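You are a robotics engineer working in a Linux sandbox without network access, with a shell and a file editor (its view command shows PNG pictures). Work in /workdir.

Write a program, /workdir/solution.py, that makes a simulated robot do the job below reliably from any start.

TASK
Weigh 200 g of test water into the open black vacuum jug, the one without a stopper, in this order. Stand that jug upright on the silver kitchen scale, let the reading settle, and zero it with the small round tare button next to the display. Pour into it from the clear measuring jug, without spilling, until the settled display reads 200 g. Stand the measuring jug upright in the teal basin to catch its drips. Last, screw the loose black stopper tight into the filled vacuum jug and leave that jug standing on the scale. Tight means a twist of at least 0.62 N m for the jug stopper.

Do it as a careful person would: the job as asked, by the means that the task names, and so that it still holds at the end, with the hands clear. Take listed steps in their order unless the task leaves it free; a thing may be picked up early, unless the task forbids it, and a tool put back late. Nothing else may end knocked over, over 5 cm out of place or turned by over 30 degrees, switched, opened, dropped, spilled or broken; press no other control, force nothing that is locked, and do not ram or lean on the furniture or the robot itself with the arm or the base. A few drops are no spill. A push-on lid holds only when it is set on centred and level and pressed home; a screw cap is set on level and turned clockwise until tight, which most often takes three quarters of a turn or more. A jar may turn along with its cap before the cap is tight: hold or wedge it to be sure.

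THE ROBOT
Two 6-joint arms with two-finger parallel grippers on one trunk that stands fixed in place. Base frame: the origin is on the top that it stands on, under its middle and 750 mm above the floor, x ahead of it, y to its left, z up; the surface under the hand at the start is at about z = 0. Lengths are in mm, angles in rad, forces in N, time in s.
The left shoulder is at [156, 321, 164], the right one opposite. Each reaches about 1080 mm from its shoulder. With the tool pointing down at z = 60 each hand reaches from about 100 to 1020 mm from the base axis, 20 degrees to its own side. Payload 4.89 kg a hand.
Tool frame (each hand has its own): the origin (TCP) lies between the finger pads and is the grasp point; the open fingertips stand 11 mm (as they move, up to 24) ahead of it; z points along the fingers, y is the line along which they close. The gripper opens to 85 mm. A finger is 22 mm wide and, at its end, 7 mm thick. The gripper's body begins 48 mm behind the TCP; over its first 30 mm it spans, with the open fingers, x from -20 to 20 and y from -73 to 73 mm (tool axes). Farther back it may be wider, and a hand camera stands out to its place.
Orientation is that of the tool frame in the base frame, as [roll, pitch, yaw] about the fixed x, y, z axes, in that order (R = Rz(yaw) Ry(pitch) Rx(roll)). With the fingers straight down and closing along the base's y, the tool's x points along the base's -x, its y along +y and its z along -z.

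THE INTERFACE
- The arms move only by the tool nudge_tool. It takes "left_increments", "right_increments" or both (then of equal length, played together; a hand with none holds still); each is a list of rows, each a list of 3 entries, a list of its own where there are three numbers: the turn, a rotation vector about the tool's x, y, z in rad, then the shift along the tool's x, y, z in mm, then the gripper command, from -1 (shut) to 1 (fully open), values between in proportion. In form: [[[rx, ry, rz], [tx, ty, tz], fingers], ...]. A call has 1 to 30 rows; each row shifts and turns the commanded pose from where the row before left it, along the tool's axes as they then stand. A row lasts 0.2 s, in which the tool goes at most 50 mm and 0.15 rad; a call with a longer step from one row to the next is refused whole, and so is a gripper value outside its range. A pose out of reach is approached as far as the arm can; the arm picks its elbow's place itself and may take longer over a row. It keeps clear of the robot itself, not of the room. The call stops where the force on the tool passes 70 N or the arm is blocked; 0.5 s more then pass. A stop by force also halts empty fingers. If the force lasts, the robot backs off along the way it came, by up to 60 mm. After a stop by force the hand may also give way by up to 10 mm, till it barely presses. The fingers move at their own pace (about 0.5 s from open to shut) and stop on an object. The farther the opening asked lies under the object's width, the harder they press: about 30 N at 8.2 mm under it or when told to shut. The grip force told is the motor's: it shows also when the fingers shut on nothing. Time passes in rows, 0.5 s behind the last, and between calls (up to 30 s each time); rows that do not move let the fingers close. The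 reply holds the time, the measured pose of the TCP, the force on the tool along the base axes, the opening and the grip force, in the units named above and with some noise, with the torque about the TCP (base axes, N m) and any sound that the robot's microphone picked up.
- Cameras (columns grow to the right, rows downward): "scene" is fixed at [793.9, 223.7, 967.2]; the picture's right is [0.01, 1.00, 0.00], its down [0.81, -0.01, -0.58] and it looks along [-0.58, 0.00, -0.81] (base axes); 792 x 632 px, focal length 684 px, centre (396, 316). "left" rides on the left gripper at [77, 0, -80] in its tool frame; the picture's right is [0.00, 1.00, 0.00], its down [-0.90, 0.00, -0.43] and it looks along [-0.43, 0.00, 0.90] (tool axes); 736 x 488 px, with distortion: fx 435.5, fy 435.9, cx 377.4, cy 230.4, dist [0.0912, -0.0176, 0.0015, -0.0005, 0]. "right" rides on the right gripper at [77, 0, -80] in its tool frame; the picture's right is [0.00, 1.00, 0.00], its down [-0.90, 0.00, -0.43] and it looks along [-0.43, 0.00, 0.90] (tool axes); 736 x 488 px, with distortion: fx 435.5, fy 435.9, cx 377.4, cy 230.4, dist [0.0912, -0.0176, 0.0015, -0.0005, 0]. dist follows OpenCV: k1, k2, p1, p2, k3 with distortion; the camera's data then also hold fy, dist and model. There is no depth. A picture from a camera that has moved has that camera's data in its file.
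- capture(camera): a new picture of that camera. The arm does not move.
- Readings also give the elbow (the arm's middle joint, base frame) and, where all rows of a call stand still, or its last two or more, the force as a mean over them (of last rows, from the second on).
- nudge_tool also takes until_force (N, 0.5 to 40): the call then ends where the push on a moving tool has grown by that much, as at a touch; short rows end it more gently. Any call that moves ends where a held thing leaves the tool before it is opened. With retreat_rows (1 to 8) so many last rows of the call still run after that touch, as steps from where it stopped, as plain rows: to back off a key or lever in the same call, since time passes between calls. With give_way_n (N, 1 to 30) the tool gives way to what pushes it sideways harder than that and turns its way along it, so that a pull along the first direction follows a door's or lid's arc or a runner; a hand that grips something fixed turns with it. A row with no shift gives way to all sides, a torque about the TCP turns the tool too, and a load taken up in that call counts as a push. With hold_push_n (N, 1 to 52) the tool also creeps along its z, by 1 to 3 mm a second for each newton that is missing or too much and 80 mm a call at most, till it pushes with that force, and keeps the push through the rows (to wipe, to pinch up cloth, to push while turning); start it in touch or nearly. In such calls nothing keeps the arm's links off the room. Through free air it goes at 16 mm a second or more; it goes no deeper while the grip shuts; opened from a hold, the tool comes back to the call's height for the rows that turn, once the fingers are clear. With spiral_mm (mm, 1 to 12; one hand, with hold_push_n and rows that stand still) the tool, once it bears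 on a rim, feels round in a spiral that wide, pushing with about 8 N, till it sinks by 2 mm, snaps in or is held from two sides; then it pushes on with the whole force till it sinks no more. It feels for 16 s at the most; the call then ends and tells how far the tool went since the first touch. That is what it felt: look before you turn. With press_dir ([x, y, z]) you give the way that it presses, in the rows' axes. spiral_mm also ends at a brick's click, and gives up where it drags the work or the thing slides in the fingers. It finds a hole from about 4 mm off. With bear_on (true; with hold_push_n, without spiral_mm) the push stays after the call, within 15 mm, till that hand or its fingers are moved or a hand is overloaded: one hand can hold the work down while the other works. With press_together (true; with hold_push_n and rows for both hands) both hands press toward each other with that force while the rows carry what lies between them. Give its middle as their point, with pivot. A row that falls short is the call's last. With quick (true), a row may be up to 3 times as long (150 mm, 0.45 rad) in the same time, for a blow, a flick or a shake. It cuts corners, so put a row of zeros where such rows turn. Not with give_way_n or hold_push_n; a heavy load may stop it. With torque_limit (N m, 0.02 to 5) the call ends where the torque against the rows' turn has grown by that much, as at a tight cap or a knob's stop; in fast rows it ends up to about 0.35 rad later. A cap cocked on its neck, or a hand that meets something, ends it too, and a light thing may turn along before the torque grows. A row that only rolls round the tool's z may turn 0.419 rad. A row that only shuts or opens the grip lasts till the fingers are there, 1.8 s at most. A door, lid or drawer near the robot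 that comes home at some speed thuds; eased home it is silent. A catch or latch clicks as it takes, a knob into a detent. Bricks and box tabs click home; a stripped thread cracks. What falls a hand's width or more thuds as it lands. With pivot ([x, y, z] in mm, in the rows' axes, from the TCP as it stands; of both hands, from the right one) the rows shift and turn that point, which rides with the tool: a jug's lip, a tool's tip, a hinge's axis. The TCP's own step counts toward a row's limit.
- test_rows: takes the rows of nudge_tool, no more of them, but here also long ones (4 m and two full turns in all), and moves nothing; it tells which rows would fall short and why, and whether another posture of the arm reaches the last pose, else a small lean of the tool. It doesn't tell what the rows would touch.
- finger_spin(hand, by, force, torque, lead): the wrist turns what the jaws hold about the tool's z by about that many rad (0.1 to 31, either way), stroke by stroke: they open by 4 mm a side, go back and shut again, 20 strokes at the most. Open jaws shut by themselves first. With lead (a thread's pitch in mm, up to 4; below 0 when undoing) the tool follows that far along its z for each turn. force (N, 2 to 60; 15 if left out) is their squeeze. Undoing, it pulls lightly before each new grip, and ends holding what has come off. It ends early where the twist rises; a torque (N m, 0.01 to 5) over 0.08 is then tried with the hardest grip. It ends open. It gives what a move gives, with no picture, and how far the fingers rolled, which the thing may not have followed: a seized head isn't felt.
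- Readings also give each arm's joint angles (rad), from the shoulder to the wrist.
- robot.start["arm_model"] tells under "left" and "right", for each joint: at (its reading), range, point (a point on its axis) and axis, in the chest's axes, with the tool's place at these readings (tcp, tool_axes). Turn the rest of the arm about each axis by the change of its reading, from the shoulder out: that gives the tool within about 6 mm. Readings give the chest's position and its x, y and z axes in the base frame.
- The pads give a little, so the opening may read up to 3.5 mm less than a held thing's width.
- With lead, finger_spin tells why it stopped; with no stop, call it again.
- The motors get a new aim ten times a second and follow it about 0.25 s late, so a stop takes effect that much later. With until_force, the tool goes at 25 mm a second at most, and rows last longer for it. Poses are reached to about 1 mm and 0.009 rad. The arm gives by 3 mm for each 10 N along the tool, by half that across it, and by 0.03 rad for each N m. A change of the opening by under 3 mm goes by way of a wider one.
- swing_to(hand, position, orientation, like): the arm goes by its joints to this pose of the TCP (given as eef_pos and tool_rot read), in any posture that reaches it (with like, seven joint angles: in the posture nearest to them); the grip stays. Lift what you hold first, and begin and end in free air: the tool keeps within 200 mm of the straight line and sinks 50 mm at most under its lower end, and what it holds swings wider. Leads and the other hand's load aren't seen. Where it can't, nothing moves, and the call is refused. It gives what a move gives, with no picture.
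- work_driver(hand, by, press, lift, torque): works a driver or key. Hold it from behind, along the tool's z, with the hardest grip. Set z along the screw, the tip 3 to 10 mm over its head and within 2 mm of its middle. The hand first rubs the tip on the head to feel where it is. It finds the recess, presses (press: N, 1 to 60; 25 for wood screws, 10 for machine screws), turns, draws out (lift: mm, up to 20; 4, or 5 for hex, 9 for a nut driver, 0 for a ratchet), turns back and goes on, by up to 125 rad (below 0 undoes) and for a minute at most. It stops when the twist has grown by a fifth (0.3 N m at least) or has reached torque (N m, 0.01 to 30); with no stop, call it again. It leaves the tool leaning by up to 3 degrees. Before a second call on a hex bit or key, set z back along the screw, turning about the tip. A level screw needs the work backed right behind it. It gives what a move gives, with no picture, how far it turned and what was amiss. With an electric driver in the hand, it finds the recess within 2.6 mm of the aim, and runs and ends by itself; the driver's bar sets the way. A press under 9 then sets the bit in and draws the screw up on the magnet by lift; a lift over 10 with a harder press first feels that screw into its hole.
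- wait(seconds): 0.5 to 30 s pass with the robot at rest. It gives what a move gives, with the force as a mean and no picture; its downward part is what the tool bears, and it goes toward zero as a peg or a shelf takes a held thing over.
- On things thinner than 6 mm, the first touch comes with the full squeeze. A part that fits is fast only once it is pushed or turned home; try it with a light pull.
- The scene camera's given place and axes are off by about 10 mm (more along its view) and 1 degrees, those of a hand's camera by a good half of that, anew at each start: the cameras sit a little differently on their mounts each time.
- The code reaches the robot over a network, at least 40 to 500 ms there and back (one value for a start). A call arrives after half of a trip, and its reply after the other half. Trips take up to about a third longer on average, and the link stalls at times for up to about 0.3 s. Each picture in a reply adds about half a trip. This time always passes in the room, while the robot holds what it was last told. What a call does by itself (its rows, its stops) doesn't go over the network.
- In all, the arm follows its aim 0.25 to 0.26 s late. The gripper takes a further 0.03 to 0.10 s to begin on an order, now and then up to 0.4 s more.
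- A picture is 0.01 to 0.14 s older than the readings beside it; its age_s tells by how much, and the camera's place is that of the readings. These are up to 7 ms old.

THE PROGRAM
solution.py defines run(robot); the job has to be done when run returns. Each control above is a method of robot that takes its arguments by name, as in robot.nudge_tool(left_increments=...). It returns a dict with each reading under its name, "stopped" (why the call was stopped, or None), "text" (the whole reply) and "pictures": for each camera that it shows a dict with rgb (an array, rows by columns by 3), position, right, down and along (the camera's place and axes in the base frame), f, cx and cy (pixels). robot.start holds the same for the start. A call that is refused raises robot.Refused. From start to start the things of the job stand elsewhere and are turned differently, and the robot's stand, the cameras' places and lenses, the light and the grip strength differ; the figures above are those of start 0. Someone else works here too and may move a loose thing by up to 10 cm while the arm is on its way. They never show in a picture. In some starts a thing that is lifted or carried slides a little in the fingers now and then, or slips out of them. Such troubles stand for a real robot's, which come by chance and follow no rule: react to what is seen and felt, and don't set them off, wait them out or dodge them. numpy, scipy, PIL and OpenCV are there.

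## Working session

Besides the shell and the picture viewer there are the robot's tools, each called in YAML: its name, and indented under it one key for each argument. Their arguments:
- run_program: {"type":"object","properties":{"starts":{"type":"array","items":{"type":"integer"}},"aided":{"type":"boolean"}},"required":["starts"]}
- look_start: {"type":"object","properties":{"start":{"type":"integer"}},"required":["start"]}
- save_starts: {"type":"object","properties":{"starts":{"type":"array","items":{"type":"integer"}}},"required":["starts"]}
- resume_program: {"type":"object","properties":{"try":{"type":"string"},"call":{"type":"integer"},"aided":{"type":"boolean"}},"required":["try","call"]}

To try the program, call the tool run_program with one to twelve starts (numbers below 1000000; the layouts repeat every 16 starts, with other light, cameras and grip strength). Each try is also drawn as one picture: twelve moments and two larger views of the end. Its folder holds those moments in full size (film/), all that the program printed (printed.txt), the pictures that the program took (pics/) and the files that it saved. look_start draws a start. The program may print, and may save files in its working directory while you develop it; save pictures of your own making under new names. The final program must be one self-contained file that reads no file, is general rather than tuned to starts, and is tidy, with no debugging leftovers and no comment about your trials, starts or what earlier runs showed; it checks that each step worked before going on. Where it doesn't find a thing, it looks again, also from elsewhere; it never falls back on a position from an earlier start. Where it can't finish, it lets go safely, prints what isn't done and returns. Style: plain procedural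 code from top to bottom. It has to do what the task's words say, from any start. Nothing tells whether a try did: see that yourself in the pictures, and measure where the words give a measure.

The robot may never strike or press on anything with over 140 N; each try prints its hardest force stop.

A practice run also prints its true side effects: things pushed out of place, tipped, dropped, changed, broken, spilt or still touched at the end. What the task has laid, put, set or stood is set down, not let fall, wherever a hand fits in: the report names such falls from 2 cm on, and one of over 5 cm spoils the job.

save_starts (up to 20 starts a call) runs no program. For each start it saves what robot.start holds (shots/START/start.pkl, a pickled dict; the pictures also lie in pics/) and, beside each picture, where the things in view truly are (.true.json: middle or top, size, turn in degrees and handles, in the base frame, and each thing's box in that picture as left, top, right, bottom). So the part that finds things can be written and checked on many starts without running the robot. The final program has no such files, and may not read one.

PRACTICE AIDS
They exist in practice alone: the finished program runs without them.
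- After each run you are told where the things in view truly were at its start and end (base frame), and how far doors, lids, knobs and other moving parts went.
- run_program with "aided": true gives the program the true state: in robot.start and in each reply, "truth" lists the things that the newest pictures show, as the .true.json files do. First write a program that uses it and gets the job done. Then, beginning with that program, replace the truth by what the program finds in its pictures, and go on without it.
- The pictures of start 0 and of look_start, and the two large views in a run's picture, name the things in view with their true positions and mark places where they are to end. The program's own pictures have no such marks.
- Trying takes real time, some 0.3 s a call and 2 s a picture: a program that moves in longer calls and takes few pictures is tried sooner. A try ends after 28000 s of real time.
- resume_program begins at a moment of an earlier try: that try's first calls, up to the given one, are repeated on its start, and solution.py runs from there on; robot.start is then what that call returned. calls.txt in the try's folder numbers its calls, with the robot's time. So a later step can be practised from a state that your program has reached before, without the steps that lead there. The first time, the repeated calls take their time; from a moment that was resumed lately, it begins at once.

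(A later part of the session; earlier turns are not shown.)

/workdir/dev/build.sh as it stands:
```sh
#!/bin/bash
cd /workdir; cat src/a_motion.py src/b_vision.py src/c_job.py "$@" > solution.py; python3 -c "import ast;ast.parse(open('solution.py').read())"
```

```bash
cd /workdir && cat src/c_job.py
```

```text
# ---------------------------------------------------------------- taking and setting down

def load_at(name, grasp, place=ORIGIN):
    """A thing as the load of a hand that grasps it at its place."""
    return SimpleNamespace(name=name, pose=compose(inverse(grasp), frame(place)))


def holding(load, pose):
    """The tool's pose that brings its load into a pose."""
    return compose(pose, inverse(load.pose))


def close_in(hand, pose):
    """The last stretch towards a thing, on which nothing may be touched."""
    if feel(hand, pose, 6, 8):
        raise Setback(f"the {hand} fingers met something on their way")
    trim(hand, pose)


def grip(hand, name, narrowest, widest):
    if not narrowest < set_fingers(hand, SHUT) < widest:
        raise Setback(f"the fingers did not get hold of the {WORDS[name]}")


def release(hand, distance=70.0):
    """Open the fingers and draw them back."""
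    bot.load[hand] = None
    set_fingers(hand, OPEN if width(hand) > 40 else HANDLE_OPENING)
    move(hand, backed_off(bot.aim[hand], distance), speed=25)


def set_down(hand, place, slack=14.0):
    """Lower the load from over its place until that bears it, and let go if this is within the slack of its height."""
    load = bot.load[hand]
    goal = holding(load, frame(place))
    trim(hand, raised(goal, max(compose(bot.aim[hand], load.pose)[0][2] - place[2], 12)))
    if not feel(hand, raised(goal, 10), 5.5, 8):
        feel(hand, raised(goal, -18), 5.5, 2)
    if abs(measured(hand)[0][2] - goal[0][2]) > slack:
        move(hand, raised(bot.aim[hand], 20), speed=10)
        raise Setback(f"the {WORDS[load.name]} did not come to stand where it should")
    bot.places[load.name] = place
    release(hand)


def clear_hand(hand):
    """Put back whatever the hand carries, let go and withdraw."""
    wait(0.5)
    bot.aim[hand], load = measured(hand), bot.load[hand]
    if load and width(hand) > 5:
        above = raised(holding(load, frame(bot.places[load.name])), 35)
        if np.linalg.norm(above[0][:2] - bot.aim[hand][0][:2]) > 15:
            travel(hand, above, least=-15.0, **CARRYING)
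        if load.name == "measure":
            with suppress(Setback):
                check_load(hand, ignore=SLIDE)
        set_down(hand, bot.places[load.name], np.inf)
    elif bot.aim[hand][0][2] < 260:
        release(hand)
    bot.load[hand] = None
    set_fingers(hand, OPEN)
    travel(hand, (REST[hand], tool_axes(pi)), least=-15.0)


def clear_hands():
    """Clear the empty hand first. A hand that is hemmed in tries again after the other."""
    waiting = sorted(REST, key=lambda hand: bool(bot.load[hand]))
    for hand in waiting * 2:
        if hand in waiting:
            with suppress(Setback, bot.robot.Refused):
                clear_hand(hand)
                waiting.remove(hand)
    for hand in waiting:
        print(f"The {hand} hand could not withdraw.")


# ---------------------------------------------------------------- finding everything

def survey():
    """Look the bench over with both hands, calibrate their cameras on it and find the things."""
    for hand in REST:
        get_ready(hand)
    shots = []
    for skew in (0, 25):
        for hand in ("right", "left"):
            shots += overview(hand, skew)
            rest(hand)
            calibrate(hand, [shot for shot in shots if shot.hand == hand])
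        missing = [name for name in WORDS if not locate(name, shots) and name != "stack"]
        if not missing:
            x, y = bot.places["jug"][:2]
            if x > EQUIPMENT[0] - JUG_SPOUT:
                # The equipment can only begin beyond a jug that stands in line with it.
                bot.corner[1] = max(EQUIPMENT[1], y + 70)
            return
    raise Setback(f"the {WORDS[missing[0]]} is not to be seen")


def look_again():
    """After a setback, see where everything stands now."""
    shots = []
    for hand in ("right", "left"):
        shots += overview(hand)
        rest(hand)
    for name in ("scale", "jug", "measure", "basin", "stopper", "stack"):
        if shots and name in bot.places and bot.places[name][2] < JUG_TOP / 2 and not locate(name, shots, FAR):
            locate(name, shots)


# ---------------------------------------------------------------- the vacuum jug onto the scale

def jug_grips():
    """Poses, in the jug's frame, that take it by the collar with the fingers clear of spout and handle."""
    collar = JUG_TOP * UP
    yield from ((collar, tool_axes(side)) for side in (pi, 0.0))
    for lean, skew, end in product(radians([12, 20]), radians([0, -35, 35]), (pi, 0.0)):
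        yield from ((collar, tool_axes(side + skew, lean, end + skew)) for side in (pi, 0.0))


def jug_way(load, stance, goal, lift, aside, laps, turn_first):
    """A way that carries the jug upright and low over the bench to above its goal: straight, or by a point aside."""
    first, last = (holding(load, frame(np.r_[place[:2], lift, place[3]])) for place in (place_of(stance), goal))
    across = np.cross(UP, last[0] - first[0]) / max(np.linalg.norm(last[0] - first[0]), 1.0)
    middle = (first[0] + last[0]) / 2 + aside * across, (last if turn_first else first)[1]
    return route([first, last] if turn_first is None else [first, middle, last], laps, speed=25)


def plan_jug_move(hand, stance, goal):
    """The grip on the jug, the goal for it and the kind of way there that leave most room."""
    room, carry_room, points = obstacles(["jug"]), obstacles(["jug", "scale"]), surface("jug")
    body = cKDTree(carried(stance, points[points[:, 2] < 180]))

    def room_for(relative, pose):
        reach = [compose(pose, raised(relative, height)) for height in (50, 25, 0)]
        return min(room_at(hand, reach, room), room_at(hand, reach, body) + 8 if pose is stance else np.inf)

    def rate(plan):
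        relative, end, kind, fixed = plan
        load = load_at("jug", relative)
        return min(fixed, room_at(hand, jug_way(load, stance, end, *kind), carry_room, load))

    goals = [goal + (0, 0, 0, angle) for angle in radians([0, -12, 12])]
    ends = [(relative, end, min(room_for(relative, stance), room_for(relative, frame(end))))
            for relative in jug_grips() for end in goals]
    ends = sorted(ends, key=lambda entry: -min(entry[2], 15))[:12]
    kinds = [(lift, aside, laps, turn_first) for lift in (PAN[2] + 22, 75) for laps in (0, 1)
             for aside, turn_first in [(0, None), *product((0, 60, -60, 110, -110), (False, True))]]
    return roomiest(((relative, end, kind, fixed) for kind in kinds for relative, end, fixed in ends), rate,
                    min(7.0, ends[0][2]))[:3]


def jug_goal():
    """The middle of the pan, a little away from the tare button, with the handle pointing ahead."""
    return np.r_[on_thing(bot.places["scale"], PAN + (5, 3, 0)), 0.0]


def stands_on_pan():
    off = bot.places["jug"] - jug_goal()
    return not bot.aslant and abs(off[2]) < 1 and np.linalg.norm(off[:2]) < 14 and abs(wrap(off[3])) < radians(22)


def stand_jug_on_scale():
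    hand = "left"
    set_fingers(hand, OPEN)
    find(hand, "scale")
    find(hand, "jug")
    stance = bot.aslant or frame(bot.places["jug"])
    watched = try_travel("right", looking("right", WATCH, [on_thing(bot.places["scale"], PAN)]))
    relative, goal, kind = plan_jug_move(hand, stance, jug_goal())
    travel(hand, compose(stance, raised(relative, 50)))
    stance = bot.aslant or frame(confirm(hand, "jug"))
    trim(hand, compose(stance, raised(relative, 50)))
    close_in(hand, compose(stance, relative))
    grip(hand, "jug", 75, 82)
    bot.load[hand], bot.aslant = load_at("jug", relative), None
    way = jug_way(bot.load[hand], stance, goal, *kind)
    move(hand, way[0], speed=12)
    if weight(hand) < 2:
        raise Setback("the vacuum jug did not come up")
    go(hand, way)
    if watched:
        confirm("right", "scale", 8)
        with suppress(Setback):
            for _ in range(2):
                if not check_load(hand, ignore=10):
                    break
                move(hand, raised(holding(bot.load[hand], frame(goal)), 20), speed=8, spin_speed=0.03)
    grams = weight(hand) / 0.00981
    set_down(hand, goal)
    confirm(hand, "jug", NEARBY)
    if not stands_on_pan():
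        raise Setback("the vacuum jug does not stand in the middle of the scale")
    rest("right")
    face_display()
    if not bot.tare_pressed and abs(settled_grams() - grams) > 60:
        raise Setback("the scale does not bear the whole weight of the vacuum jug")


# ---------------------------------------------------------------- the tare button

def tare_press(away, lean, lean_to, skew):
    """The pose in which the shut fingers just touch the button, leaning away from the jug."""
    tip = on_thing(bot.places["scale"], BUTTON) - 5.5 * heading(away + lean_to)
    return backed_off((tip, tool_axes(away + skew, lean, away + lean_to)), fingertip(SHUT))


def tare_approach(press):
    """Down past the jug, and the last stretch along the fingers."""
    return [raised(backed_off(press, 40), height) for height in (190, 150, 110, 70, 35, 0)] + [press]


def zero_scale():
    hand = "left"
    set_fingers(hand, SHUT)
    away = np.arctan2(*(bot.places["scale"] - bot.places["jug"])[1::-1])
    room = obstacles(["scale"])
    manner = roomiest(product(radians([12, 9, 15]), radians([0, 25, 50, 75, -20]), radians([-20, 0, 20, -40])),
                      lambda option: room_at(hand, tare_approach(tare_press(away, *option)), room, other=NOTHING))
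    above, *_, near, _ = tare_approach(tare_press(away, *manner))
    rest("right", taken_up(hand, [bot.aim[hand], above, near]))
    travel(hand, above)
    move(hand, near, speed=30)
    confirm(hand, "scale")
    press = tare_press(away, *manner)
    trim(hand, backed_off(press, 40))
    close_in(hand, backed_off(press, 8))
    wait(1.5)
    bot.tare_pressed = True
    feel(hand, backed_off(press, -8), 5, 1.5)
    go(hand, route([bot.aim[hand], near, above], speed=30))
    set_fingers(hand, OPEN)
    face_display()
    if settled_grams() != 0:
        raise Setback("the display does not show zero")


# ---------------------------------------------------------------- pouring

def measure_grasp(measure):
    """The pads on the handle's top bar and the fingertips against the wall, which keeps the jug from sagging."""
    return on_thing(measure, (77, 0, 122)), tool_axes(measure[3] + pi, radians(35), measure[3])


def measure_pinch(measure):
    """The pads on the handle's top bar and the wrist over the jug, so that the arm hardly moves as the jug turns."""
    return on_thing(measure, (86, 0, 133)), tool_axes(measure[3] + pi, radians(20), measure[3] + pi)


def find_measure():
    facing = np.degrees(bot.places["measure"][3]) + 180
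    sides = (facing + side for side in (-110, -60, 0, 60, 110, 180))
    return find("right", "measure", sorted(sides, key=lambda side: -cos(radians(side))))


def turn_measure():
    """If the arm has no room behind the handle, slide the measuring jug round where it stands."""
    hand = "right"
    measure, room = bot.places["measure"], obstacles(["measure"])

    def arc(start, angle):
        shares = (1 - cos(np.linspace(0, pi, int(abs(angle) / 0.035) + 2))) / 2
        return [raised(measure_pinch(start + (0, 0, 0, share * angle)), 1) for share in shares]

    def rate(angle):
        grasp = measure_grasp(measure + (0, 0, 0, angle))
        return min(room_at(hand, [backed_off(grasp, 75), grasp, raised(grasp, 130)], room),
                   room_at(hand, arc(measure, angle)[::4], room, load_at("measure", measure_pinch(measure), measure))
                   if angle else np.inf)

    angle = roomiest(radians([0, 30, -30, 50, -50, 70, -70, 90, -90, 110, -110]), rate, 12)
    if angle:
        if try_travel(hand, (on_thing(measure, (30, 0, 310)), tool_axes(measure[3] + pi))):
            measure = confirm(hand, "measure")
        travel(hand, raised(measure_pinch(measure), 90))
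        trim(hand, raised(measure_pinch(measure), 40))
        close_in(hand, measure_pinch(measure))
        grip(hand, "measure", 18, 25)
        go(hand, arc(measure, angle))
        bot.places["measure"] = measure + (0, 0, 0, angle)
        release(hand)


def take_measure():
    hand = "right"
    travel(hand, backed_off(measure_grasp(bot.places["measure"]), 75))
    grasp = measure_grasp(confirm(hand, "measure"))
    trim(hand, backed_off(grasp, 75))
    close_in(hand, backed_off(grasp, 12))
    measure = confirm(hand, "measure", 4)
    grasp = measure_grasp(measure)
    set_fingers(hand, 30)
    move(hand, (grasp[0] - 3 * heading(measure[3]), grasp[1]), speed=4)
    grip(hand, "measure", 18, 25)
    bot.load[hand] = load_at("measure", grasp, measure)
    move(hand, raised(bot.aim[hand], 18), speed=5)
    if weight(hand) < 1.5:
        raise Setback("the measuring jug did not come up")
    if check_load(hand) > 20:
        raise Setback("the measuring jug hangs askew in the fingers")


def pouring_pose(load, towards, tilt):
    """The tool's pose for a tilt of the measuring jug, in degrees. The lip is over the mouth before water can flow."""
    ahead = np.interp(tilt, [0, 25, 45], [-100, -52, 4])
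    above = np.interp(tilt, [0, 45, 52, 60, 70], [75, 42, 30, 22, 16])
    lip = bot.places["jug"][:3] + (JUG_TOP + above) * UP + ahead * heading(towards)
    rotation = turn(heading(towards + pi / 2) * radians(tilt)) @ turn(UP * (towards + pi))
    return holding(load, (lip - rotation @ MEASURE_LIP, rotation))


def tip_to(tilt, degrees_a_row=1.2, back_after=None):
    """Ease the measuring jug to a tilt; if a number of rows is given, stay there for so long and come back."""
    shares = (1 - cos(np.linspace(0, pi, int(1.6 * abs(tilt - bot.tilt) / degrees_a_row) + 2))) / 2
    poses = [pouring_pose(bot.load["right"], bot.towards, bot.tilt + share * (tilt - bot.tilt)) for share in shares]
    if back_after is None:
        bot.tilt = tilt
    else:
        poses += poses[-1:] * back_after + poses[-2::-1]
    go("right", poses[1:])


def re_aim():
    """If the measuring jug has slid in the fingers, bring its lip back over the mouth, a little short of running."""
    if check_load("right", 0, SLIDE):
        # If it has sagged bit by bit, the brink has already been raised to make up for that.
        sag = bot.tilt - tilt_of(compose(bot.aim["right"], bot.load["right"].pose))
        bot.brink -= np.clip(sag, 1, 3)
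        bot.tilt = min(bot.tilt, bot.brink)
        move("right", pouring_pose(bot.load["right"], bot.towards, bot.tilt), speed=8, spin_speed=0.03)


def watch_stream():
    """Watch the display until the water runs slowly. Tells the grams still missing, or 0 if they are about to come."""
    missing, rise = TARGET_GRAMS - grams_shown(), np.inf
    while missing > 3 and rise > missing / 10:
        wait(0.5)
        rise = missing - (TARGET_GRAMS - grams_shown())
        missing -= rise
        if missing <= rise + 1:
            return 0
    return missing


def stream(missing):
    """Tip further in steps that shrink with what is missing, until only the last grams are."""
    for _ in range(40):
        if missing <= LAST_GRAMS or bot.brink > STEEPEST_TILT:
            return
        re_aim()
        bot.brink += np.clip(0.6 * missing / GRAMS_A_DEGREE, 0.25, 2.5)
        tip_to(bot.brink, 0.6)
        missing = watch_stream()


def dose():
    """Pour most of the water in a stream and the rest in dashes, after each of which the display settles."""
    missing, dry_dashes = TARGET_GRAMS - settled_grams(), 0
    for _ in range(60):
        if missing <= 0:
            return
        if bot.brink > STEEPEST_TILT:
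            break
        if missing > LAST_GRAMS:
            stream(missing)
            bot.brink -= 0.2
            tip_to(bot.brink - 5)
        else:
            re_aim()
            tip_to(bot.brink, back_after=missing + 1)
        before, missing = missing, TARGET_GRAMS - settled_grams()
        dry_dashes = 0 if missing < before else dry_dashes + 1
        if before - missing < before / 3:
            bot.brink += min(0.2 + 0.05 * dry_dashes, 0.7)
    raise Setback(f"the display does not rise above {TARGET_GRAMS - missing} g")


def pour():
    hand = "right"
    rest("left")
    set_fingers(hand, HANDLE_OPENING)
    find_measure()
    turn_measure()
    measure, tilts = bot.places["measure"], np.arange(READY_TILT, 76, 5)
    load, room = load_at("measure", measure_grasp(measure), measure), obstacles(["measure"])
    bot.towards = roomiest(radians([90, 105, 75, 120, 60]), lambda a: room_at(
        hand, [pouring_pose(load, a, tilt) for tilt in tilts], room, load, NOTHING), 10)
    face_display(np.vstack([taken_up(hand, [pouring_pose(load, bot.towards, tilt) for tilt in tilts[::3]], load),
                            taken_up(hand, [raised(measure_grasp(measure), height) for height in (0, 130)])]))
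    if settled_grams() >= TARGET_GRAMS:
        return
    take_measure()
    move(hand, raised(bot.aim[hand], 130), speed=20)
    bot.tilt = READY_TILT
    travel(hand, pouring_pose(bot.load[hand], bot.towards, bot.tilt), **CARRYING)
    for _ in range(TRIES):
        check_load(hand)
        confirm("left", "scale")
        confirm("left", "jug")
        trim(hand, pouring_pose(bot.load[hand], bot.towards, bot.tilt))
        try:
            bot.brink = max(DRY_TILT, bot.brink - 1)
            tip_to(max(DRY_TILT, bot.brink - 5), 2.6)
            trim(hand, bot.aim[hand])
            dose()
        finally:
            if width(hand) > 5:
                tip_to(min(bot.tilt, DRY_TILT), 2.0)
                tip_to(READY_TILT, 2.6)
        grams = settled_grams()
        if grams > TARGET_GRAMS:
            print(f"The display reads {grams} g.")
        if grams >= TARGET_GRAMS:
            return
    raise Setback(f"the display keeps falling below {TARGET_GRAMS} g")


# ---------------------------------------------------------------- the measuring jug into the basin

def place_in_basin(angle):
    return np.r_[bot.places["basin"][:3] + BASIN_FLOOR * UP - 12 * heading(angle), angle]


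def stand_measure_in_basin():
    hand = "right"
    if not bot.load[hand]:
        find(hand, "basin")
        if np.linalg.norm((find_measure() - bot.places["basin"])[:2]) < 30:
            return
        set_fingers(hand, HANDLE_OPENING)
        turn_measure()
        take_measure()
        move(hand, raised(bot.aim[hand], 80), speed=20)
    load, room = bot.load[hand], obstacles(["basin"])
    for _ in range(TRIES):
        basin = bot.places["basin"]
        angle = roomiest(radians([-90, -70, -110, -50, -130, -30]), lambda a: room_at(
            hand, [raised(holding(load, frame(place_in_basin(a))), height) for height in (70, 35, 0)], room))
        travel(hand, raised(holding(load, frame(place_in_basin(angle))), 70), **CARRYING)
        if not locate("basin", [look(hand)], FAR):
            raise Setback("the basin is no longer where it was")
        if np.linalg.norm(bot.places["basin"] - basin) < 8:
            break
    check_load(hand, 0)
    set_down(hand, place_in_basin(angle))
    measure = confirm(hand, "measure", 12)
    if np.linalg.norm((measure - bot.places["basin"])[:2]) > 30:
        raise Setback("the measuring jug does not stand in the basin")


# ---------------------------------------------------------------- the stopper

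def stopper_grasp(place):
    """The grasp on the stopper's rim, with the camera on the side to which the place is headed."""
    return place[:3] + STOPPER_GRIP * UP, tool_axes(place[3])


def in_mouth(side, depth):
    """The stopper's place when it is so deep in the jug's mouth."""
    return np.r_[bot.places["jug"][:3] + (JUG_TOP - depth) * UP, side]


def stopper_depth(hand):
    return bot.places["jug"][2] + JUG_TOP - compose(measured(hand), bot.load[hand].pose)[0][2]


def take_stopper():
    hand = "right"
    stopper = find(hand, "stopper", (0, 50, -50, 90, -90))
    room = obstacles(["stopper"])
    side = roomiest(radians([180, 210, 150, 240, 120, 270, 90, 60, 300]), lambda a: room_at(
        hand, [raised(stopper_grasp(np.r_[stopper[:3], a]), height) for height in (240, 180, 120, 60, 30, 0)], room))
    travel(hand, raised(stopper_grasp(np.r_[stopper[:3], side]), 240))
    move(hand, raised(bot.aim[hand], -190))
    stopper = np.r_[confirm(hand, "stopper")[:3], side]
    grasp = stopper_grasp(stopper)
    trim(hand, raised(grasp, 50))
    close_in(hand, grasp)
    grip(hand, "stopper", 67, 74)
    bot.places["stopper"], bot.load[hand] = stopper, load_at("stopper", grasp, stopper)
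    move(hand, raised(grasp, 240), speed=20)
    if width(hand) < 60:
        raise Setback("the stopper did not come up")


def insert_stopper():
    """Set the stopper level into the mouth, down onto the thread."""
    hand = "right"
    set_fingers(hand, OPEN)
    rest(hand)
    rest("left", taken_up(hand, [stopper_grasp(in_mouth(radians(270), depth)) for depth in (0, -90)]))
    find(hand, "jug", (90, 130, 45, 0, 180))
    take_stopper()
    load, room = bot.load[hand], obstacles(["jug"])

    def at_depth(side, depth):
        return holding(load, frame(in_mouth(side, depth)))

    side = roomiest(radians([270, 240, 300, 210, 180]),
                    lambda a: room_at(hand, [at_depth(a, -50), at_depth(a, 12)], room))
    travel(hand, at_depth(side, -50))
    for _ in range(2):
        confirm(hand, "jug")
        move(hand, at_depth(side, -6), speed=15)
        trim(hand, at_depth(side, -6), 0.5)
        if feel(hand, at_depth(side, 20), 6, 1.5) and stopper_depth(hand) > 7:
            bot.places["stopper"] = in_mouth(side, stopper_depth(hand))
            release(hand, 50)
            return
        move(hand, at_depth(side, -50), speed=15)
    raise Setback("the stopper does not go into the mouth")


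def hold_handle(other):
    """The right hand keeps the vacuum jug from turning."""
    hand = "right"
    jug, room = bot.places["jug"], obstacles(["jug"])
    options = [(on_thing(jug, (95, 0, 152)), tool_axes(jug[3], radians(lean), jug[3])) for lean in (40, 46, 34, 52)]
    grasp = roomiest(options, lambda pose: room_at(hand, [backed_off(pose, d) for d in (70, 35, 0)], room, other=other))
    travel(hand, backed_off(grasp, 70))
    set_fingers(hand, HANDLE_OPENING)
    trim(hand, backed_off(grasp, 70))
    close_in(hand, grasp)
    grip(hand, "jug", 12, 30)


def twist():
    """The torque with which the stopper resists being turned clockwise."""
    return float(reading("left", "torque")[2])


def twist_on(angle):
    """Turn the stopper clockwise under a light push. Tells whether the final torque stopped that."""
    hand = "left"
    position, rotation = bot.aim[hand]
    axis = compose(bot.aim[hand], bot.load[hand].pose)[0]
    spins = [turn(-angle * k / 10 * UP) for k in range(1, 11)]
    poses = [(axis + spin @ (position - axis), spin @ rotation) for spin in spins]
    why = follow(hand, poses, hold_push_n=SCREW_PUSH, torque_limit=max(0.1, FINAL_TORQUE - twist()))
    if why and "torque" not in why:
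        raise Setback(f"the stopper could not be turned ({why})")
    stopped = bool(why) or twist() > FINAL_TORQUE - 0.1
    bot.screwed += 0 if stopped else angle
    return stopped


def screw_stroke(angle):
    """One stroke of the wrist. Tells whether the stopper has come tight, which a second, slow twist must bear out."""
    while angle >= 0.64:
        angle -= 0.64
        if twist_on(0.64):
            angle -= 0.3
            if twist_on(0.3):
                return True
    return False


def screw_stopper_tight():
    hand = "left"
    set_fingers(hand, OPEN)
    room, last = obstacles(["jug", "stopper"]), bot.places["jug"][3] + radians(60)
    depth = in_mouth(0, 0)[2] - bot.places["stopper"][2]

    def stroke(first):
        return [stopper_grasp(in_mouth(side, depth)) for side in np.linspace(first, last, 12)]

    first = roomiest(last + radians([230, 195, 160, 120]), lambda a: room_at(hand, stroke(a), room, other=NOTHING), 10)
    rest("right")
    travel(hand, raised(stopper_grasp(in_mouth(first, depth)), 50))
    hold_handle(taken_up(hand, stroke(first)))
    confirm(hand, "stopper", 10)
    for _ in range(5):
        close_in(hand, stopper_grasp(in_mouth(first, depth)))
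        grip(hand, "stopper", 67, 74)
        bot.load[hand] = load_at("stopper", bot.aim[hand], in_mouth(first, depth))
        try:
            tight = screw_stroke(first - last)
            depth = stopper_depth(hand)
        finally:
            bot.places["stopper"] = in_mouth(first, depth)
            move(hand, raised(bot.aim[hand], 0.3 * SCREW_PUSH))
            release(hand, 20)
        if tight:
            break
        side = place_of(bot.aim[hand])[3]
        go(hand, [(bot.aim[hand][0], tool_axes(a)) for a in np.linspace(first - (first - side) % (2 * pi), first, 30)])
    else:
        raise Setback("the stopper does not come tight")
    if bot.screwed < pi / 2 and depth < 14:
        raise Setback("the stopper is stuck before it is home")
    release("right")
    move(hand, raised(bot.aim[hand], 60))
    rest("right")
    confirm(hand, "jug", 10)
    move(hand, raised(bot.aim[hand], 120))


# ---------------------------------------------------------------- the job

STEPS = [
    ("find the things", survey),
    ("stand the vacuum jug on the scale", stand_jug_on_scale),
    ("zero the scale", zero_scale),
    (f"pour {TARGET_GRAMS} g of water", pour),
    ("stand the measuring jug in the basin", stand_measure_in_basin),
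    ("set the stopper into the vacuum jug", insert_stopper),
    ("screw the stopper tight", screw_stopper_tight),
]


def run(robot):
    connect(robot)
    for number, (words, step) in enumerate(STEPS):
        for attempt in range(TRIES):
            try:
                if attempt and number:
                    look_again()
                    if number > 1 and not stands_on_pan():
                        stand_jug_on_scale()
                step()
                break
            except (Setback, robot.Refused) as trouble:
                print(f"Trying to {words}: {trouble}.")
                clear_hands()
        else:
            print("Not done: " + "; ".join(words for words, _ in STEPS[number:]) + ".")
            return
    print("The job is done.")
```

```bash
cd /workdir && bash dev/build.sh && python dev/unused.py; wc solution.py; cat src/a_motion.py
```

```text
unused globals ['run']
bot attrs ['Refused', 'aim', 'arms', 'aslant', 'brink', 'chest', 'corner', 'correction', 'load', 'mount', 'opening', 'places', 'reply', 'robot', 'screwed', 'start', 'tare_pressed', 'tilt', 'towards']
 1696  9497 77029 solution.py
"""Weigh 200 g of water into the open vacuum jug and screw its stopper in.

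Lengths are in mm and angles in rad. The place of a thing is [x, y, z, heading]: the
middle of its foot, and the way that its handle points (the scale: away from its display).
A pose is a pair of a position and a rotation matrix.
"""
from contextlib import suppress
from functools import cache, partial
from itertools import combinations, product
from types import SimpleNamespace

import cv2
import numpy as np
from numpy import cos, pi, radians, sin
from scipy.optimize import least_squares, minimize
from scipy.signal import fftconvolve
from scipy.spatial import cKDTree
from scipy.spatial.distance import cdist
from scipy.spatial.transform import Rotation

TARGET_GRAMS = 200
FINAL_TORQUE = 0.85  # N m: with a margin over the 0.62 that counts as tight
SCREW_PUSH = 8.0  # N
READY_TILT, DRY_TILT, STEEPEST_TILT = 20.0, 47.0, 85.0  # degrees; the measuring jug does not run up to the second
GRAMS_A_DEGREE, LAST_GRAMS = 21.0, 7

UP = np.array([0.0, 0.0, 1.0])
BENCH = (60, 700), (-560, 720)
BRACKET = (-80, -25, 95), (72, 25, 112)  # on the robot's mast
EQUIPMENT = 370.0, 415.0, 410.0  # tall equipment may stand ahead of this point, to its left and below it
NEARBY, FAR = 15.0, 130.0
SLIDE = 6.0  # a load that seems to have moved more than this has slid in the fingers
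TRIES = 5
OPEN, HANDLE_OPENING, SHUT = 85.0, 55.0, 0.0
CARRYING = {"speed": 22.0, "spin_speed": 0.08}
ORIGIN, NOTHING = np.zeros(4), np.zeros((0, 4))
JOINTS = [0, 1, 3, 4, 5, 6]
UPPER_ARM = 9  # so many balls stand for it
USUAL_POSTURE = np.array([0.0, -0.4, 0.0, 1.6, 1.2, pi / 2, 0.0])
REST = {"left": np.array([540.0, 200.0, 520.0]), "right": np.array([540.0, -215.0, 470.0])}
WATCH = np.array([600.0, -250.0, 520.0])  # from here the right camera sees the scale while the left hand is over it

# Views of the bench that keep the shoulders from swinging over it: the point looked at, heading and pitch in degrees.
OVERVIEWS = {
    "left": [((490, 260), 0, 70), ((265, 270), 0, 80), ((280, 350), 90, 70), ((300, 70), -90, 70)],
    "right": [((490, -180), 0, 70), ((265, -150), 0, 80), ((330, -20), 90, 72), ((330, -280), -90, 70)],
}

WORDS = {"jug": "vacuum jug", "measure": "measuring jug", "basin": "basin", "stopper": "stopper",
         "stack": "stack of jug bases", "scale": "scale"}

# Round things as (radius, height) outlines and rings that show clearly; handles as middle lines and half sizes.
OUTLINE = {
    "jug": [(61, 0), (66, 20), (67.5, 50), (62, 100), (53, 150), (46, 170), (37, 189), (39, 195), (30, 200)],
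    "measure": [(48.5, 0), (60, 145)],
    "basin": [(78, 0), (110, 56)],
    "stopper": [(27, 0), (35.5, 15), (35.5, 24), (20, 30), (1, 33)],
    "stack": [(60, 0), (60, 108), (1, 108)],
}
RINGS = {
    "jug": [(38, 198.5), (30, 199.5)],
    "measure": [(59.5, 146), (48.5, 0.5), (41.5, 15)],
    "basin": [(110.5, 53)],
    "stopper": [(34.5, 24)],
    "stack": [(56.5, 108), (39, 79), (52, 82), (31.5, 84)],
    "scale": [(8.5, 20.5)],
}
HANDLE = {
    "jug": [(40, 193), (55, 193), (70, 186), (85, 170), (97, 148), (101, 122), (97, 95), (88, 73), (70, 52)],
    "measure": [(61, 134), (80, 134), (90, 130), (95, 120), (95, 30)],
}
# How well a picture must fit to count, and the height and distance at which a thing is looked at.
GOOD_FIT = {"jug": 0.27, "measure": 0.29, "basin": 0.45, "stopper": 0.38, "stack": 0.42, "scale": 0.42}
GOOD_HOLD = {"jug": 0.25, "measure": 0.35}
SIGHT = {"jug": (190, 270), "measure": (80, 350), "basin": (30, 420), "stopper": (20, 350), "scale": (20, 380)}
HANDLE_HALVES = {"jug": np.array([4.5, 10.5, 4.5]), "measure": np.array([6.0, 10.5, 6.5])}
JUG_TOP, JUG_SPOUT = 200.0, 60.0
BASIN_FLOOR = 4.0
STOPPER_GRIP = 32.0
MEASURE_LIP = np.array([-71.0, 0.0, 145.0])
MEASURE_RIM = 58.0, 59.9
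# The red ticks on the measuring jug: height, and the angles in degrees from the handle at which each begins and ends.
TICKS = [(67.7, -110.5, -93), (81.5, -110.5, -100.5), (95.2, -110.5, -93), (108.7, -110.5, -100.5), (122, -110.5, -93)]

# The scale's own frame has its origin under the tare button.
BUTTON = np.array([0.0, 0.0, 21.0])
PAN = np.array([85.0, 52.0, 18.0])
PLATE, PLATE_HALVES = np.array([67.0, 52.0, 18.0]), (89.2, 79.2)
DISPLAY, DISPLAY_HALVES = np.array([0.0, 52.0, 18.5]), (11.8, 29.8)

# The display's type: the ten digits and the "g", each ten columns wide.
TYPE = [
    "   ....      ...      .....     ..++.        ...   .++...+.    ....   ..+++..+.   ..++..    .....             ",
    " .+####+    .###.    .#####+   .#####+.     .###.  +######+   +####+  +########. .######.  .#####+            ",
    " +##++##.  +####.   .###++##. .###++##+     +###.  ###.....  .##++##. .+++++###. ###..+#+  ###.+##.           ",
    " ##.  +#+ .++.##.   .##.  +#+ .##.  +#+    .####   ##.       ##+  ...       +#+ .##.  .## .##.  +#+   .... .. ",
    ".##.  .##  . .##.    .    +#+       +#+   .#++##   ##.      .##.           .#+  .##.  .#+ .##   .##  .###++##.",
    ".##   .##     ##.        .##.      .##.   +#..##   ######+  .##.+++.      .##.   .##..##. .##   .##  ##+  +##.",
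    ".##   .##.    ##.       .+#+     .###.   .#+ .##   ####+##+ .#######.     +#+     #####+  .##+  +##..##.   ##.",
    ".##   .##.    ##.      .##+      .+##+. .#+  .##   .+.  .##..##+  +##    .##.    +##..+#.  +###+###..##    +#.",
    ".##   .##     ##.     .##+          +#+ +#+  .##.        ##..##.  .##.   +##    .##.  .##.  .++..## .##    +#.",
    " ##.  .#+     ##.    .##+      .    .##.#########+       ##..##.   ##.   ##+    .##    ##.      .#+ .##    +#.",
    " +#.  +#+     ##.    ##+      .##.  .## .+++++##+. ++.  .##. +#.  .##   .##.    .##.  .##. ..   +#.  ##.  .##.",
    " .##++##   ..+##+.. .###++++.  ###++##+      .##   ###++##+  .##++##+   .##      ##+..##+  +##++#+   +##+++##.",
    "  .####.   +######+ .#######+  .+####+        #+   .+####+    .####+    .#+      .+####+    +###+     ++++.+#.",
    "    ..                            ..                  ..         .                  ..        .            +#.",
    "                                                                                                     .+.   ## ",
]

# The hand as balls (x, y, z, radius) in the tool frame: palm, side box, camera and body.
HAND_BALLS = np.array([(0, 0, -70, 24), (-34, 0, -92, 21), (-34, 0, -108, 21), (82, 0, -98, 21), (55, 0, -113, 14),
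                       (0, 0, -130, 40), (0, 0, -165, 40), (0, 0, -200, 40)], float)

bot = SimpleNamespace()


class Setback(Exception):
    """Something did not go as planned."""


# ---------------------------------------------------------------- geometry

def heading(angle):
    return np.array([cos(angle), sin(angle), 0.0])


def unit(vector):
    return vector / np.linalg.norm(vector)


def turn(vector):
    return cv2.Rodrigues(np.asarray(vector, float))[0]


def turn_vector(matrix):
    return cv2.Rodrigues(matrix)[0].ravel()


def wrap(angle):
    return (angle + pi) % (2 * pi) - pi


def frame(place):
    return place[:3], turn(UP * place[3])


def place_of(pose):
    return np.r_[pose[0], np.arctan2(pose[1][1, 0], pose[1][0, 0])]


def tilt_of(pose):
    """How far a thing leans, in degrees."""
    return np.degrees(np.arccos(min(pose[1][2, 2], 1.0)))


def compose(outer, inner):
    return outer[0] + outer[1] @ inner[0], outer[1] @ inner[1]


def inverse(pose):
    return -pose[0] @ pose[1], pose[1].T


def carried(pose, points):
    """Points given in a pose's own frame, in the frame around it."""
    return np.asarray(points, float) @ pose[1].T + pose[0]


def seen_from(pose, points):
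    return (points - pose[0]) @ pose[1]


def on_thing(place, points):
    return carried(frame(place), points)


def tool_axes(camera_side, lean=0.0, lean_to=0.0):
    """Fingers down, the camera towards one heading and the wrist leaning towards another."""
    return turn(heading(lean_to + pi / 2) * lean) @ turn(UP * camera_side) @ np.diag([1.0, -1.0, -1.0])


def backed_off(pose, distance):
    return pose[0] - distance * pose[1][:, 2], pose[1]


def raised(pose, height):
    return pose[0] + height * UP, pose[1]


def along_line(corners, step):
    """Evenly spaced points on a line through the corners."""
    corners = np.asarray(corners, float)
    length = np.r_[0, np.cumsum(np.linalg.norm(np.diff(corners, axis=0), axis=1))]
    marks = np.linspace(0, length[-1], int(length[-1] / step) + 2)
    return np.stack([np.interp(marks, length, column) for column in corners.T], axis=1)


def ring(radius, height, step):
    angles = np.linspace(-pi, pi, int(2 * pi * radius / step) + 3, endpoint=False)
    return np.stack([radius * cos(angles), radius * sin(angles), np.full(len(angles), height)], axis=1)


def block(low, high, step=12):
    grid = np.meshgrid(*[np.linspace(a, b, int((b - a) / step) + 2) for a, b in zip(low, high)])
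    return np.stack(grid, axis=-1).reshape(-1, 3)


@cache
def surface(name, step=12):
    """Points on a thing, in its own frame."""
    if name == "scale":
        return block(PLATE - (*PLATE_HALVES, 0), PLATE + (*PLATE_HALVES, 0))
    parts = [ring(radius, height, step) for radius, height in along_line(OUTLINE[name], step)]
    if name in HANDLE:
        line = along_line(HANDLE[name], step)
        parts += [np.stack([line[:, 0] + 5, np.full(len(line), side), line[:, 1] + 3], axis=1) for side in (-10, 10)]
        parts.append([(-JUG_SPOUT, 0, JUG_TOP)] if name == "jug" else [MEASURE_LIP])
    return np.vstack(parts)


def sweep(start, end, laps=0, speed=40.0, spin_speed=0.13):
    """Poses, one a row, that ease from start to end; laps adds whole turns about the vertical."""
    change = end[1] @ start[1].T
    quaternion = Rotation.from_matrix(change).as_quat()
    spin = wrap(2 * np.arctan2(quaternion[2], quaternion[3]))
    tilt = turn_vector(turn(-spin * UP) @ change)
    spin -= laps * np.copysign(2 * pi, spin)
    effort = max(np.linalg.norm(end[0] - start[0]) / speed, np.hypot(spin, np.linalg.norm(tilt)) / spin_speed)
    shares = (1 - cos(np.linspace(0, pi, int(1.6 * effort) + 2)[1:])) / 2
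    return [(start[0] + s * (end[0] - start[0]), turn(spin * s * UP) @ turn(tilt * s) @ start[1]) for s in shares]


def route(stations, laps=0, **pace):
    """Sweeps through the stations; the laps go to the leg that turns most."""
    legs = list(zip(stations, stations[1:]))
    main = np.argmax([np.linalg.norm(a[1] - b[1]) for a, b in legs])
    return [pose for k, (a, b) in enumerate(legs) for pose in sweep(a, b, laps * (k == main), **pace)]


# ---------------------------------------------------------------- reach and clearance

def skeleton(hand, angles):
    """Points on the joints' axes, these axes and the tool's pose, for given joint angles."""
    model = bot.arms[hand]
    rotation, shift = bot.chest
    points, axes = [], []
    for joint in JOINTS:
        points.append(rotation @ model["point"][joint] + shift)
        axes.append(rotation @ model["axis"][joint])
        step = turn(axes[-1] * (angles[joint] - model["at"][joint]))
        rotation, shift = step @ rotation, step @ (shift - points[-1]) + points[-1]
    return np.array(points), np.array(axes), (rotation @ model["tcp"] + shift, rotation @ model["tool_axes"].T)


def posture(hand, pose, angles, limits=True):
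    """The joint angles near the given ones that reach the pose, or None."""
    angles = np.array(angles, float)
    for _ in range(30):
        points, axes, (position, rotation) = skeleton(hand, angles)
        error = np.r_[(pose[0] - position) / 300, turn_vector(pose[1] @ rotation.T)]
        if np.abs(error).max() < 0.004:
            low, high = bot.arms[hand]["range"][JOINTS].T
            free = np.all((angles[JOINTS] > low + 0.1) & (angles[JOINTS] < high - 0.1))
            return angles if not limits or (free and angles[3] > 0.3 and sin(angles[5]) > 0.25) else None
        jacobian = np.c_[np.cross(axes, position - points) / 300, axes].T
        step = np.linalg.solve(jacobian.T @ jacobian + 1e-4 * np.eye(6), jacobian.T @ error)
        angles[JOINTS] += step / max(1.0, np.abs(step).max() / 0.4)
    return None


def arm_balls(hand, angles):
    """The arm's links as balls (x, y, z, radius), from the shoulder to the flange."""
    base, shoulder, elbow, forearm_end, wrist, flange = skeleton(hand, angles)[0]
    outer_elbow = elbow + 0.95 * (shoulder - base)
    links = [(shoulder, outer_elbow, 85, UPPER_ARM), (outer_elbow, elbow, 75, 3), (elbow, forearm_end, 70, 9),
             (forearm_end, wrist, 55, 4), (wrist, flange, 50, 3)]
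    return np.vstack([np.c_[np.linspace(a, b, count), np.full(count, radius)] for a, b, radius, count in links])


def fingertip(opening):
    """How far the fingertips stand ahead of the TCP."""
    return np.interp(opening, [0, 30, 55, 71, 85], [23, 23, 20, 16.5, 11])


def hand_balls(hand, pose, load=None):
    """A hand at a pose, with the points of its load, as balls in the base frame."""
    half, tip, load = width(hand) / 2, fingertip(width(hand)), load or bot.load[hand]
    finger = np.array([(0, half + 2, tip - 10, 12), (0, half + 4, tip - 30, 13), (0, 0.7 * half + 16, tip - 52, 17),
                       (0, 0.28 * half + 41, -64, 21)])
    points = carried(load.pose, surface(load.name, 20)) if load else np.zeros((0, 3))
    balls = np.vstack([HAND_BALLS, finger, finger * (1, -1, 1, 1), np.c_[points, np.zeros(len(points))]])
    return np.c_[carried(pose, balls[:, :3]), balls[:, 3]]


def gaps_between(balls, others):
    return cdist(balls[:, :3], others[:, :3]) - balls[:, 3:] - others[:, 3]


def obstacles(ignore=()):
    """The robot's mast and feet and the things found so far, as a tree of points."""
    parts = [block(*BRACKET)]
    parts += [ring(45 if z < 95 else 15, z, 12) for z in range(0, 900, 15)]
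    for model in bot.arms.values():
        foot = (bot.chest[0] @ model["point"][0] + bot.chest[1]) * (1, 1, 0)
        parts += [ring(75, z, 15) + foot for z in range(0, 60, 15)]
    ignore = [*ignore, *(load.name for load in bot.load.values() if load)]
    parts += [on_thing(place, surface(name)) for name, place in bot.places.items() if name not in ignore]
    return cKDTree(np.vstack(parts))


def clearance(hand, poses, room, load=None, angles=None, other=None):
    """The least gap that hand, arm and load leave along the poses; far below zero if out of reach."""
    angles = joint_angles(hand) if angles is None else angles
    if other is None:
        idle = "right" if hand == "left" else "left"
        other = np.vstack([arm_balls(idle, joint_angles(idle)), hand_balls(idle, bot.aim[idle])])
    least = np.inf
    for pose in poses:
        angles = posture(hand, pose, angles)
        if angles is None:
            return -1000.0
        arm, grasping = arm_balls(hand, angles), hand_balls(hand, pose, load)
        balls = np.vstack([arm, grasping])
        gaps = room.query(balls[:, :3], distance_upper_bound=150)[0] - balls[:, 3]
        # The shoulder follows its path closely, so a small gap is ample there.
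        gaps[0] *= 3
        # The robot keeps a distance between its arms, and a wider one at their big links.
        apart = gaps_between(balls, other) - np.where(np.maximum(balls[:, 3:], other[:, 3]) > 60, 25, 15)
        corner = np.linalg.norm(np.maximum((arm[:, :3] - bot.corner) * (-1, -1, 1), 0), axis=1) - arm[:, 3]
        own = gaps_between(arm[:UPPER_ARM], grasping)
        least = min(least, gaps.min(), apart.min(initial=np.inf), corner.min(), own.min())
    return least


def usual_posture(hand, pose):
    """The joint angles at a pose, the last one within half a turn of zero."""
    side = np.arctan2(pose[1][1, 0], pose[1][0, 0])
    angles = USUAL_POSTURE
    unturned = pose[0], turn(UP * (pi - side)) @ pose[1]
    for between in sweep((REST[hand], tool_axes(pi)), unturned, speed=200, spin_speed=0.5):
        angles = posture(hand, between, angles, limits=False)
        if angles is None:
            return None
    angles[6] += (side - pi) * (1 if hand == "left" else -1)
    angles = posture(hand, pose, angles, limits=False)
    return None if angles is None else np.r_[angles[:6], wrap(angles[6])]


def room_at(hand, poses, room, load=None, other=None):
    """The clearance along poses that the hand has yet to travel to."""
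    angles = usual_posture(hand, poses[0])
    return -1000.0 if angles is None else clearance(hand, poses, room, load, angles, other)


def taken_up(hand, poses, load=None):
    """The balls that hand and arm will take up at some poses."""
    postures = [usual_posture(hand, pose) for pose in poses]
    return np.vstack([hand_balls(hand, pose, load) for pose in poses]
                     + [arm_balls(hand, angles) for angles in postures if angles is not None])


def roomiest(options, rate, enough=15.0, least=-4.0):
    """The first option that leaves enough room, or else the one that leaves most."""
    best, most = None, least
    for option in options:
        room = rate(option)
        if room >= enough:
            return option
        if room > most + 0.5:
            best, most = option, room
    if best is None:
        raise Setback("there is no room for the hand")
    return best


# ---------------------------------------------------------------- moving

def reading(hand, name):
    return np.array(bot.reply[f"{hand}_{name}"], float)


def width(hand):
    return float(reading(hand, "width"))


def joint_angles(hand):
    return reading(hand, "joint angles")


def measured(hand):
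    return reading(hand, "eef_pos"), Rotation.from_euler("xyz", reading(hand, "tool_rot")).as_matrix()


def wait(seconds):
    bot.reply = bot.robot.wait(seconds=seconds)


def weight(hand):
    """What the hand bears, in N."""
    wait(1.5)
    return -reading(hand, "mean force")[2]


def increments(hand, poses):
    """The rows that take a hand on through the poses, as the argument of a call."""
    rows = [[turn_vector(step[1]).tolist(), step[0].tolist(), 2 * bot.opening[hand] / OPEN - 1]
            for step in (compose(inverse(a), b) for a, b in zip([bot.aim[hand], *poses], poses))]
    return {f"{hand}_increments": rows}


def in_reach(hand, poses):
    """Whether the robot, which keeps a distance of its own between the arms, would play the poses to their end."""
    some = poses[::-(len(poses) // 30 + 1)][::-1]
    return "fall short" not in bot.robot.test_rows(**increments(hand, some))["text"]


def follow(hand, poses, **options):
    """Play the poses, one a row. Tells why the arm stopped early, or None."""
    for first in range(0, len(poses), 30):
        start, part = bot.aim[hand], poses[first:first + 30]
        bot.reply = bot.robot.nudge_tool(**increments(hand, part), **options)
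        last = bot.aim[hand] = part[-1]
        if "out of reach" in bot.reply["text"]:
            bot.aim[hand] = measured(hand)
            raise Setback(f"the {hand} arm fell short")
        if bot.reply["stopped"] or "hold_push_n" in options:
            straight = np.allclose(start[1], last[1], atol=1e-4) and "hold_push_n" not in options
            bot.aim[hand] = (measured(hand)[0], last[1]) if straight else measured(hand)
        if bot.reply["stopped"]:
            return bot.reply["stopped"]
    return None


def go(hand, poses):
    """Play poses that lie in free air."""
    why = follow(hand, poses)
    if why:
        raise Setback(f"the {hand} arm was stopped on its way ({why})")


def move(hand, pose, **pace):
    go(hand, sweep(bot.aim[hand], pose, **pace))


def feel(hand, pose, force, step=4.0):
    """Go straight towards the pose until the push has grown by force. Tells whether it touched."""
    start = bot.aim[hand][0]
    count = int(np.linalg.norm(pose[0] - start) / step) + 1
    return bool(follow(hand, [(p, pose[1]) for p in np.linspace(start, pose[0], count + 1)[1:]], until_force=force))


def trim(hand, pose, tolerance=0.8):
    """Correct the small error with which a pose has been reached."""
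    for _ in range(3):
        wait(0.5)
        position, rotation = bot.aim[hand] = measured(hand)
        if np.linalg.norm(position - pose[0]) < tolerance and np.linalg.norm(turn_vector(rotation.T @ pose[1])) < 0.008:
            break
        move(hand, pose)
    bot.aim[hand] = pose


def set_fingers(hand, opening):
    """Open or shut the fingers, and tell the width at which they stand."""
    bot.opening[hand] = opening
    follow(hand, [bot.aim[hand]] * 2)
    return width(hand)


def travel(hand, pose, least=-4.0, **pace):
    """Go to a pose by a way that keeps clear of everything known: straight, or up, across and down."""
    start, room = bot.aim[hand], obstacles()
    ways = [[start, pose]]
    for height in (280, 360, 440, 520):
        if height > min(start[0][2], pose[0][2]):
            ways.append([start] + [raised(end, max(0, height - end[0][2])) for end in (start, pose)] + [pose])
    middle = (start[0] + pose[0]) / 2
    ways += [[start, (np.array([x, middle[1], max(middle[2], 430)]), start[1]), pose] for x in (260, 380)]

    def rate(poses):
        free = clearance(hand, poses[::2] + poses[-1:], room)
        return free if free < least or in_reach(hand, poses) else -1000.0

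    go(hand, roomiest((route(way, laps, **pace) for way in ways for laps in (0, 1)), rate, least=least))


def try_travel(hand, pose):
    """Travel to a pose if there is a clear way. Tells whether the hand got there."""
    try:
        travel(hand, pose, least=min(8.0, clearance(hand, [bot.aim[hand]], obstacles()) - 3))
    except Setback:
        if bot.reply["stopped"]:
            raise
        return False
    return True


def rest(hand, other=None):
    """Withdraw a hand; if the balls that the other arm will take up are given, so as to leave room for them."""
    room, goal = obstacles(), (REST[hand], tool_axes(pi))
    if other is not None:
        options = [(goal[0] + (x, y, 0), goal[1]) for x, y in ((0, 0), (-80, 0), (-160, 0), (-40, 70), (-80, 130))]
        goal = roomiest(options, lambda pose: room_at(hand, [pose], room, other=other), 35)
    travel(hand, goal)


def get_ready(hand):
    """Bring the arm from its start, high over the bench, to its resting pose in the usual posture."""
    goal = (REST[hand], tool_axes(pi))
    start = bot.aim[hand]
    high = raised(start, max(0, goal[0][2] + 20 - start[0][2]))
    poses = route([start, high, (np.array([goal[0][0], high[0][1], high[0][2]]), high[1]), goal])
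    usual, angles = posture(hand, goal, USUAL_POSTURE), joint_angles(hand)
    for pose in poses:
        angles = None if angles is None else posture(hand, pose, angles)
    if angles is not None and np.abs(angles - usual).max() < 0.1:
        go(hand, poses)
        return
    angles = joint_angles(hand)
    for between in np.linspace(angles, usual, int(np.abs(usual - angles).max() / 0.5) + 2)[1:]:
        position, rotation = skeleton(hand, between)[2]
        bot.reply = bot.robot.swing_to(hand=hand, position=position.tolist(), like=between.tolist(),
                                       orientation=Rotation.from_matrix(rotation).as_euler("xyz").tolist())
        if bot.reply["stopped"]:
            raise Setback(f"the {hand} arm could not swing into its working posture")
    bot.aim[hand] = measured(hand)
    trim(hand, goal)


def given_pose(picture):
    """The camera's place and axes as the robot tells them."""
    axes = np.stack([picture[key] for key in ("right", "down", "along")], axis=1)
    return np.array(picture["position"], float), Rotation.from_matrix(axes).as_matrix()


def connect(robot):
    start = bot.reply = robot.start
    bot.robot = robot
    bot.arms = {hand: {key: np.array(value, float) for key, value in model.items()}
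                for hand, model in start["arm_model"].items()}
    bot.chest = np.array(start["chest axes"], float).T, np.array(start["chest position"], float)
    bot.aim = {hand: measured(hand) for hand in REST}
    bot.opening = {hand: OPEN for hand in REST}
    bot.places = {}
    bot.corner = np.array(EQUIPMENT)
    bot.aslant = None  # the vacuum jug's pose, if it leans
    bot.tare_pressed = False
    bot.brink = DRY_TILT  # the tilt at which the water is thought to begin to run
    bot.screwed = 0.0  # how far the stopper has turned freely
    bot.load = {hand: None for hand in REST}
    bot.mount = {hand: compose(inverse(bot.aim[hand]), given_pose(start["pictures"][hand])) for hand in REST}
    bot.correction = {hand: (np.zeros(3), np.eye(3)) for hand in REST}
```

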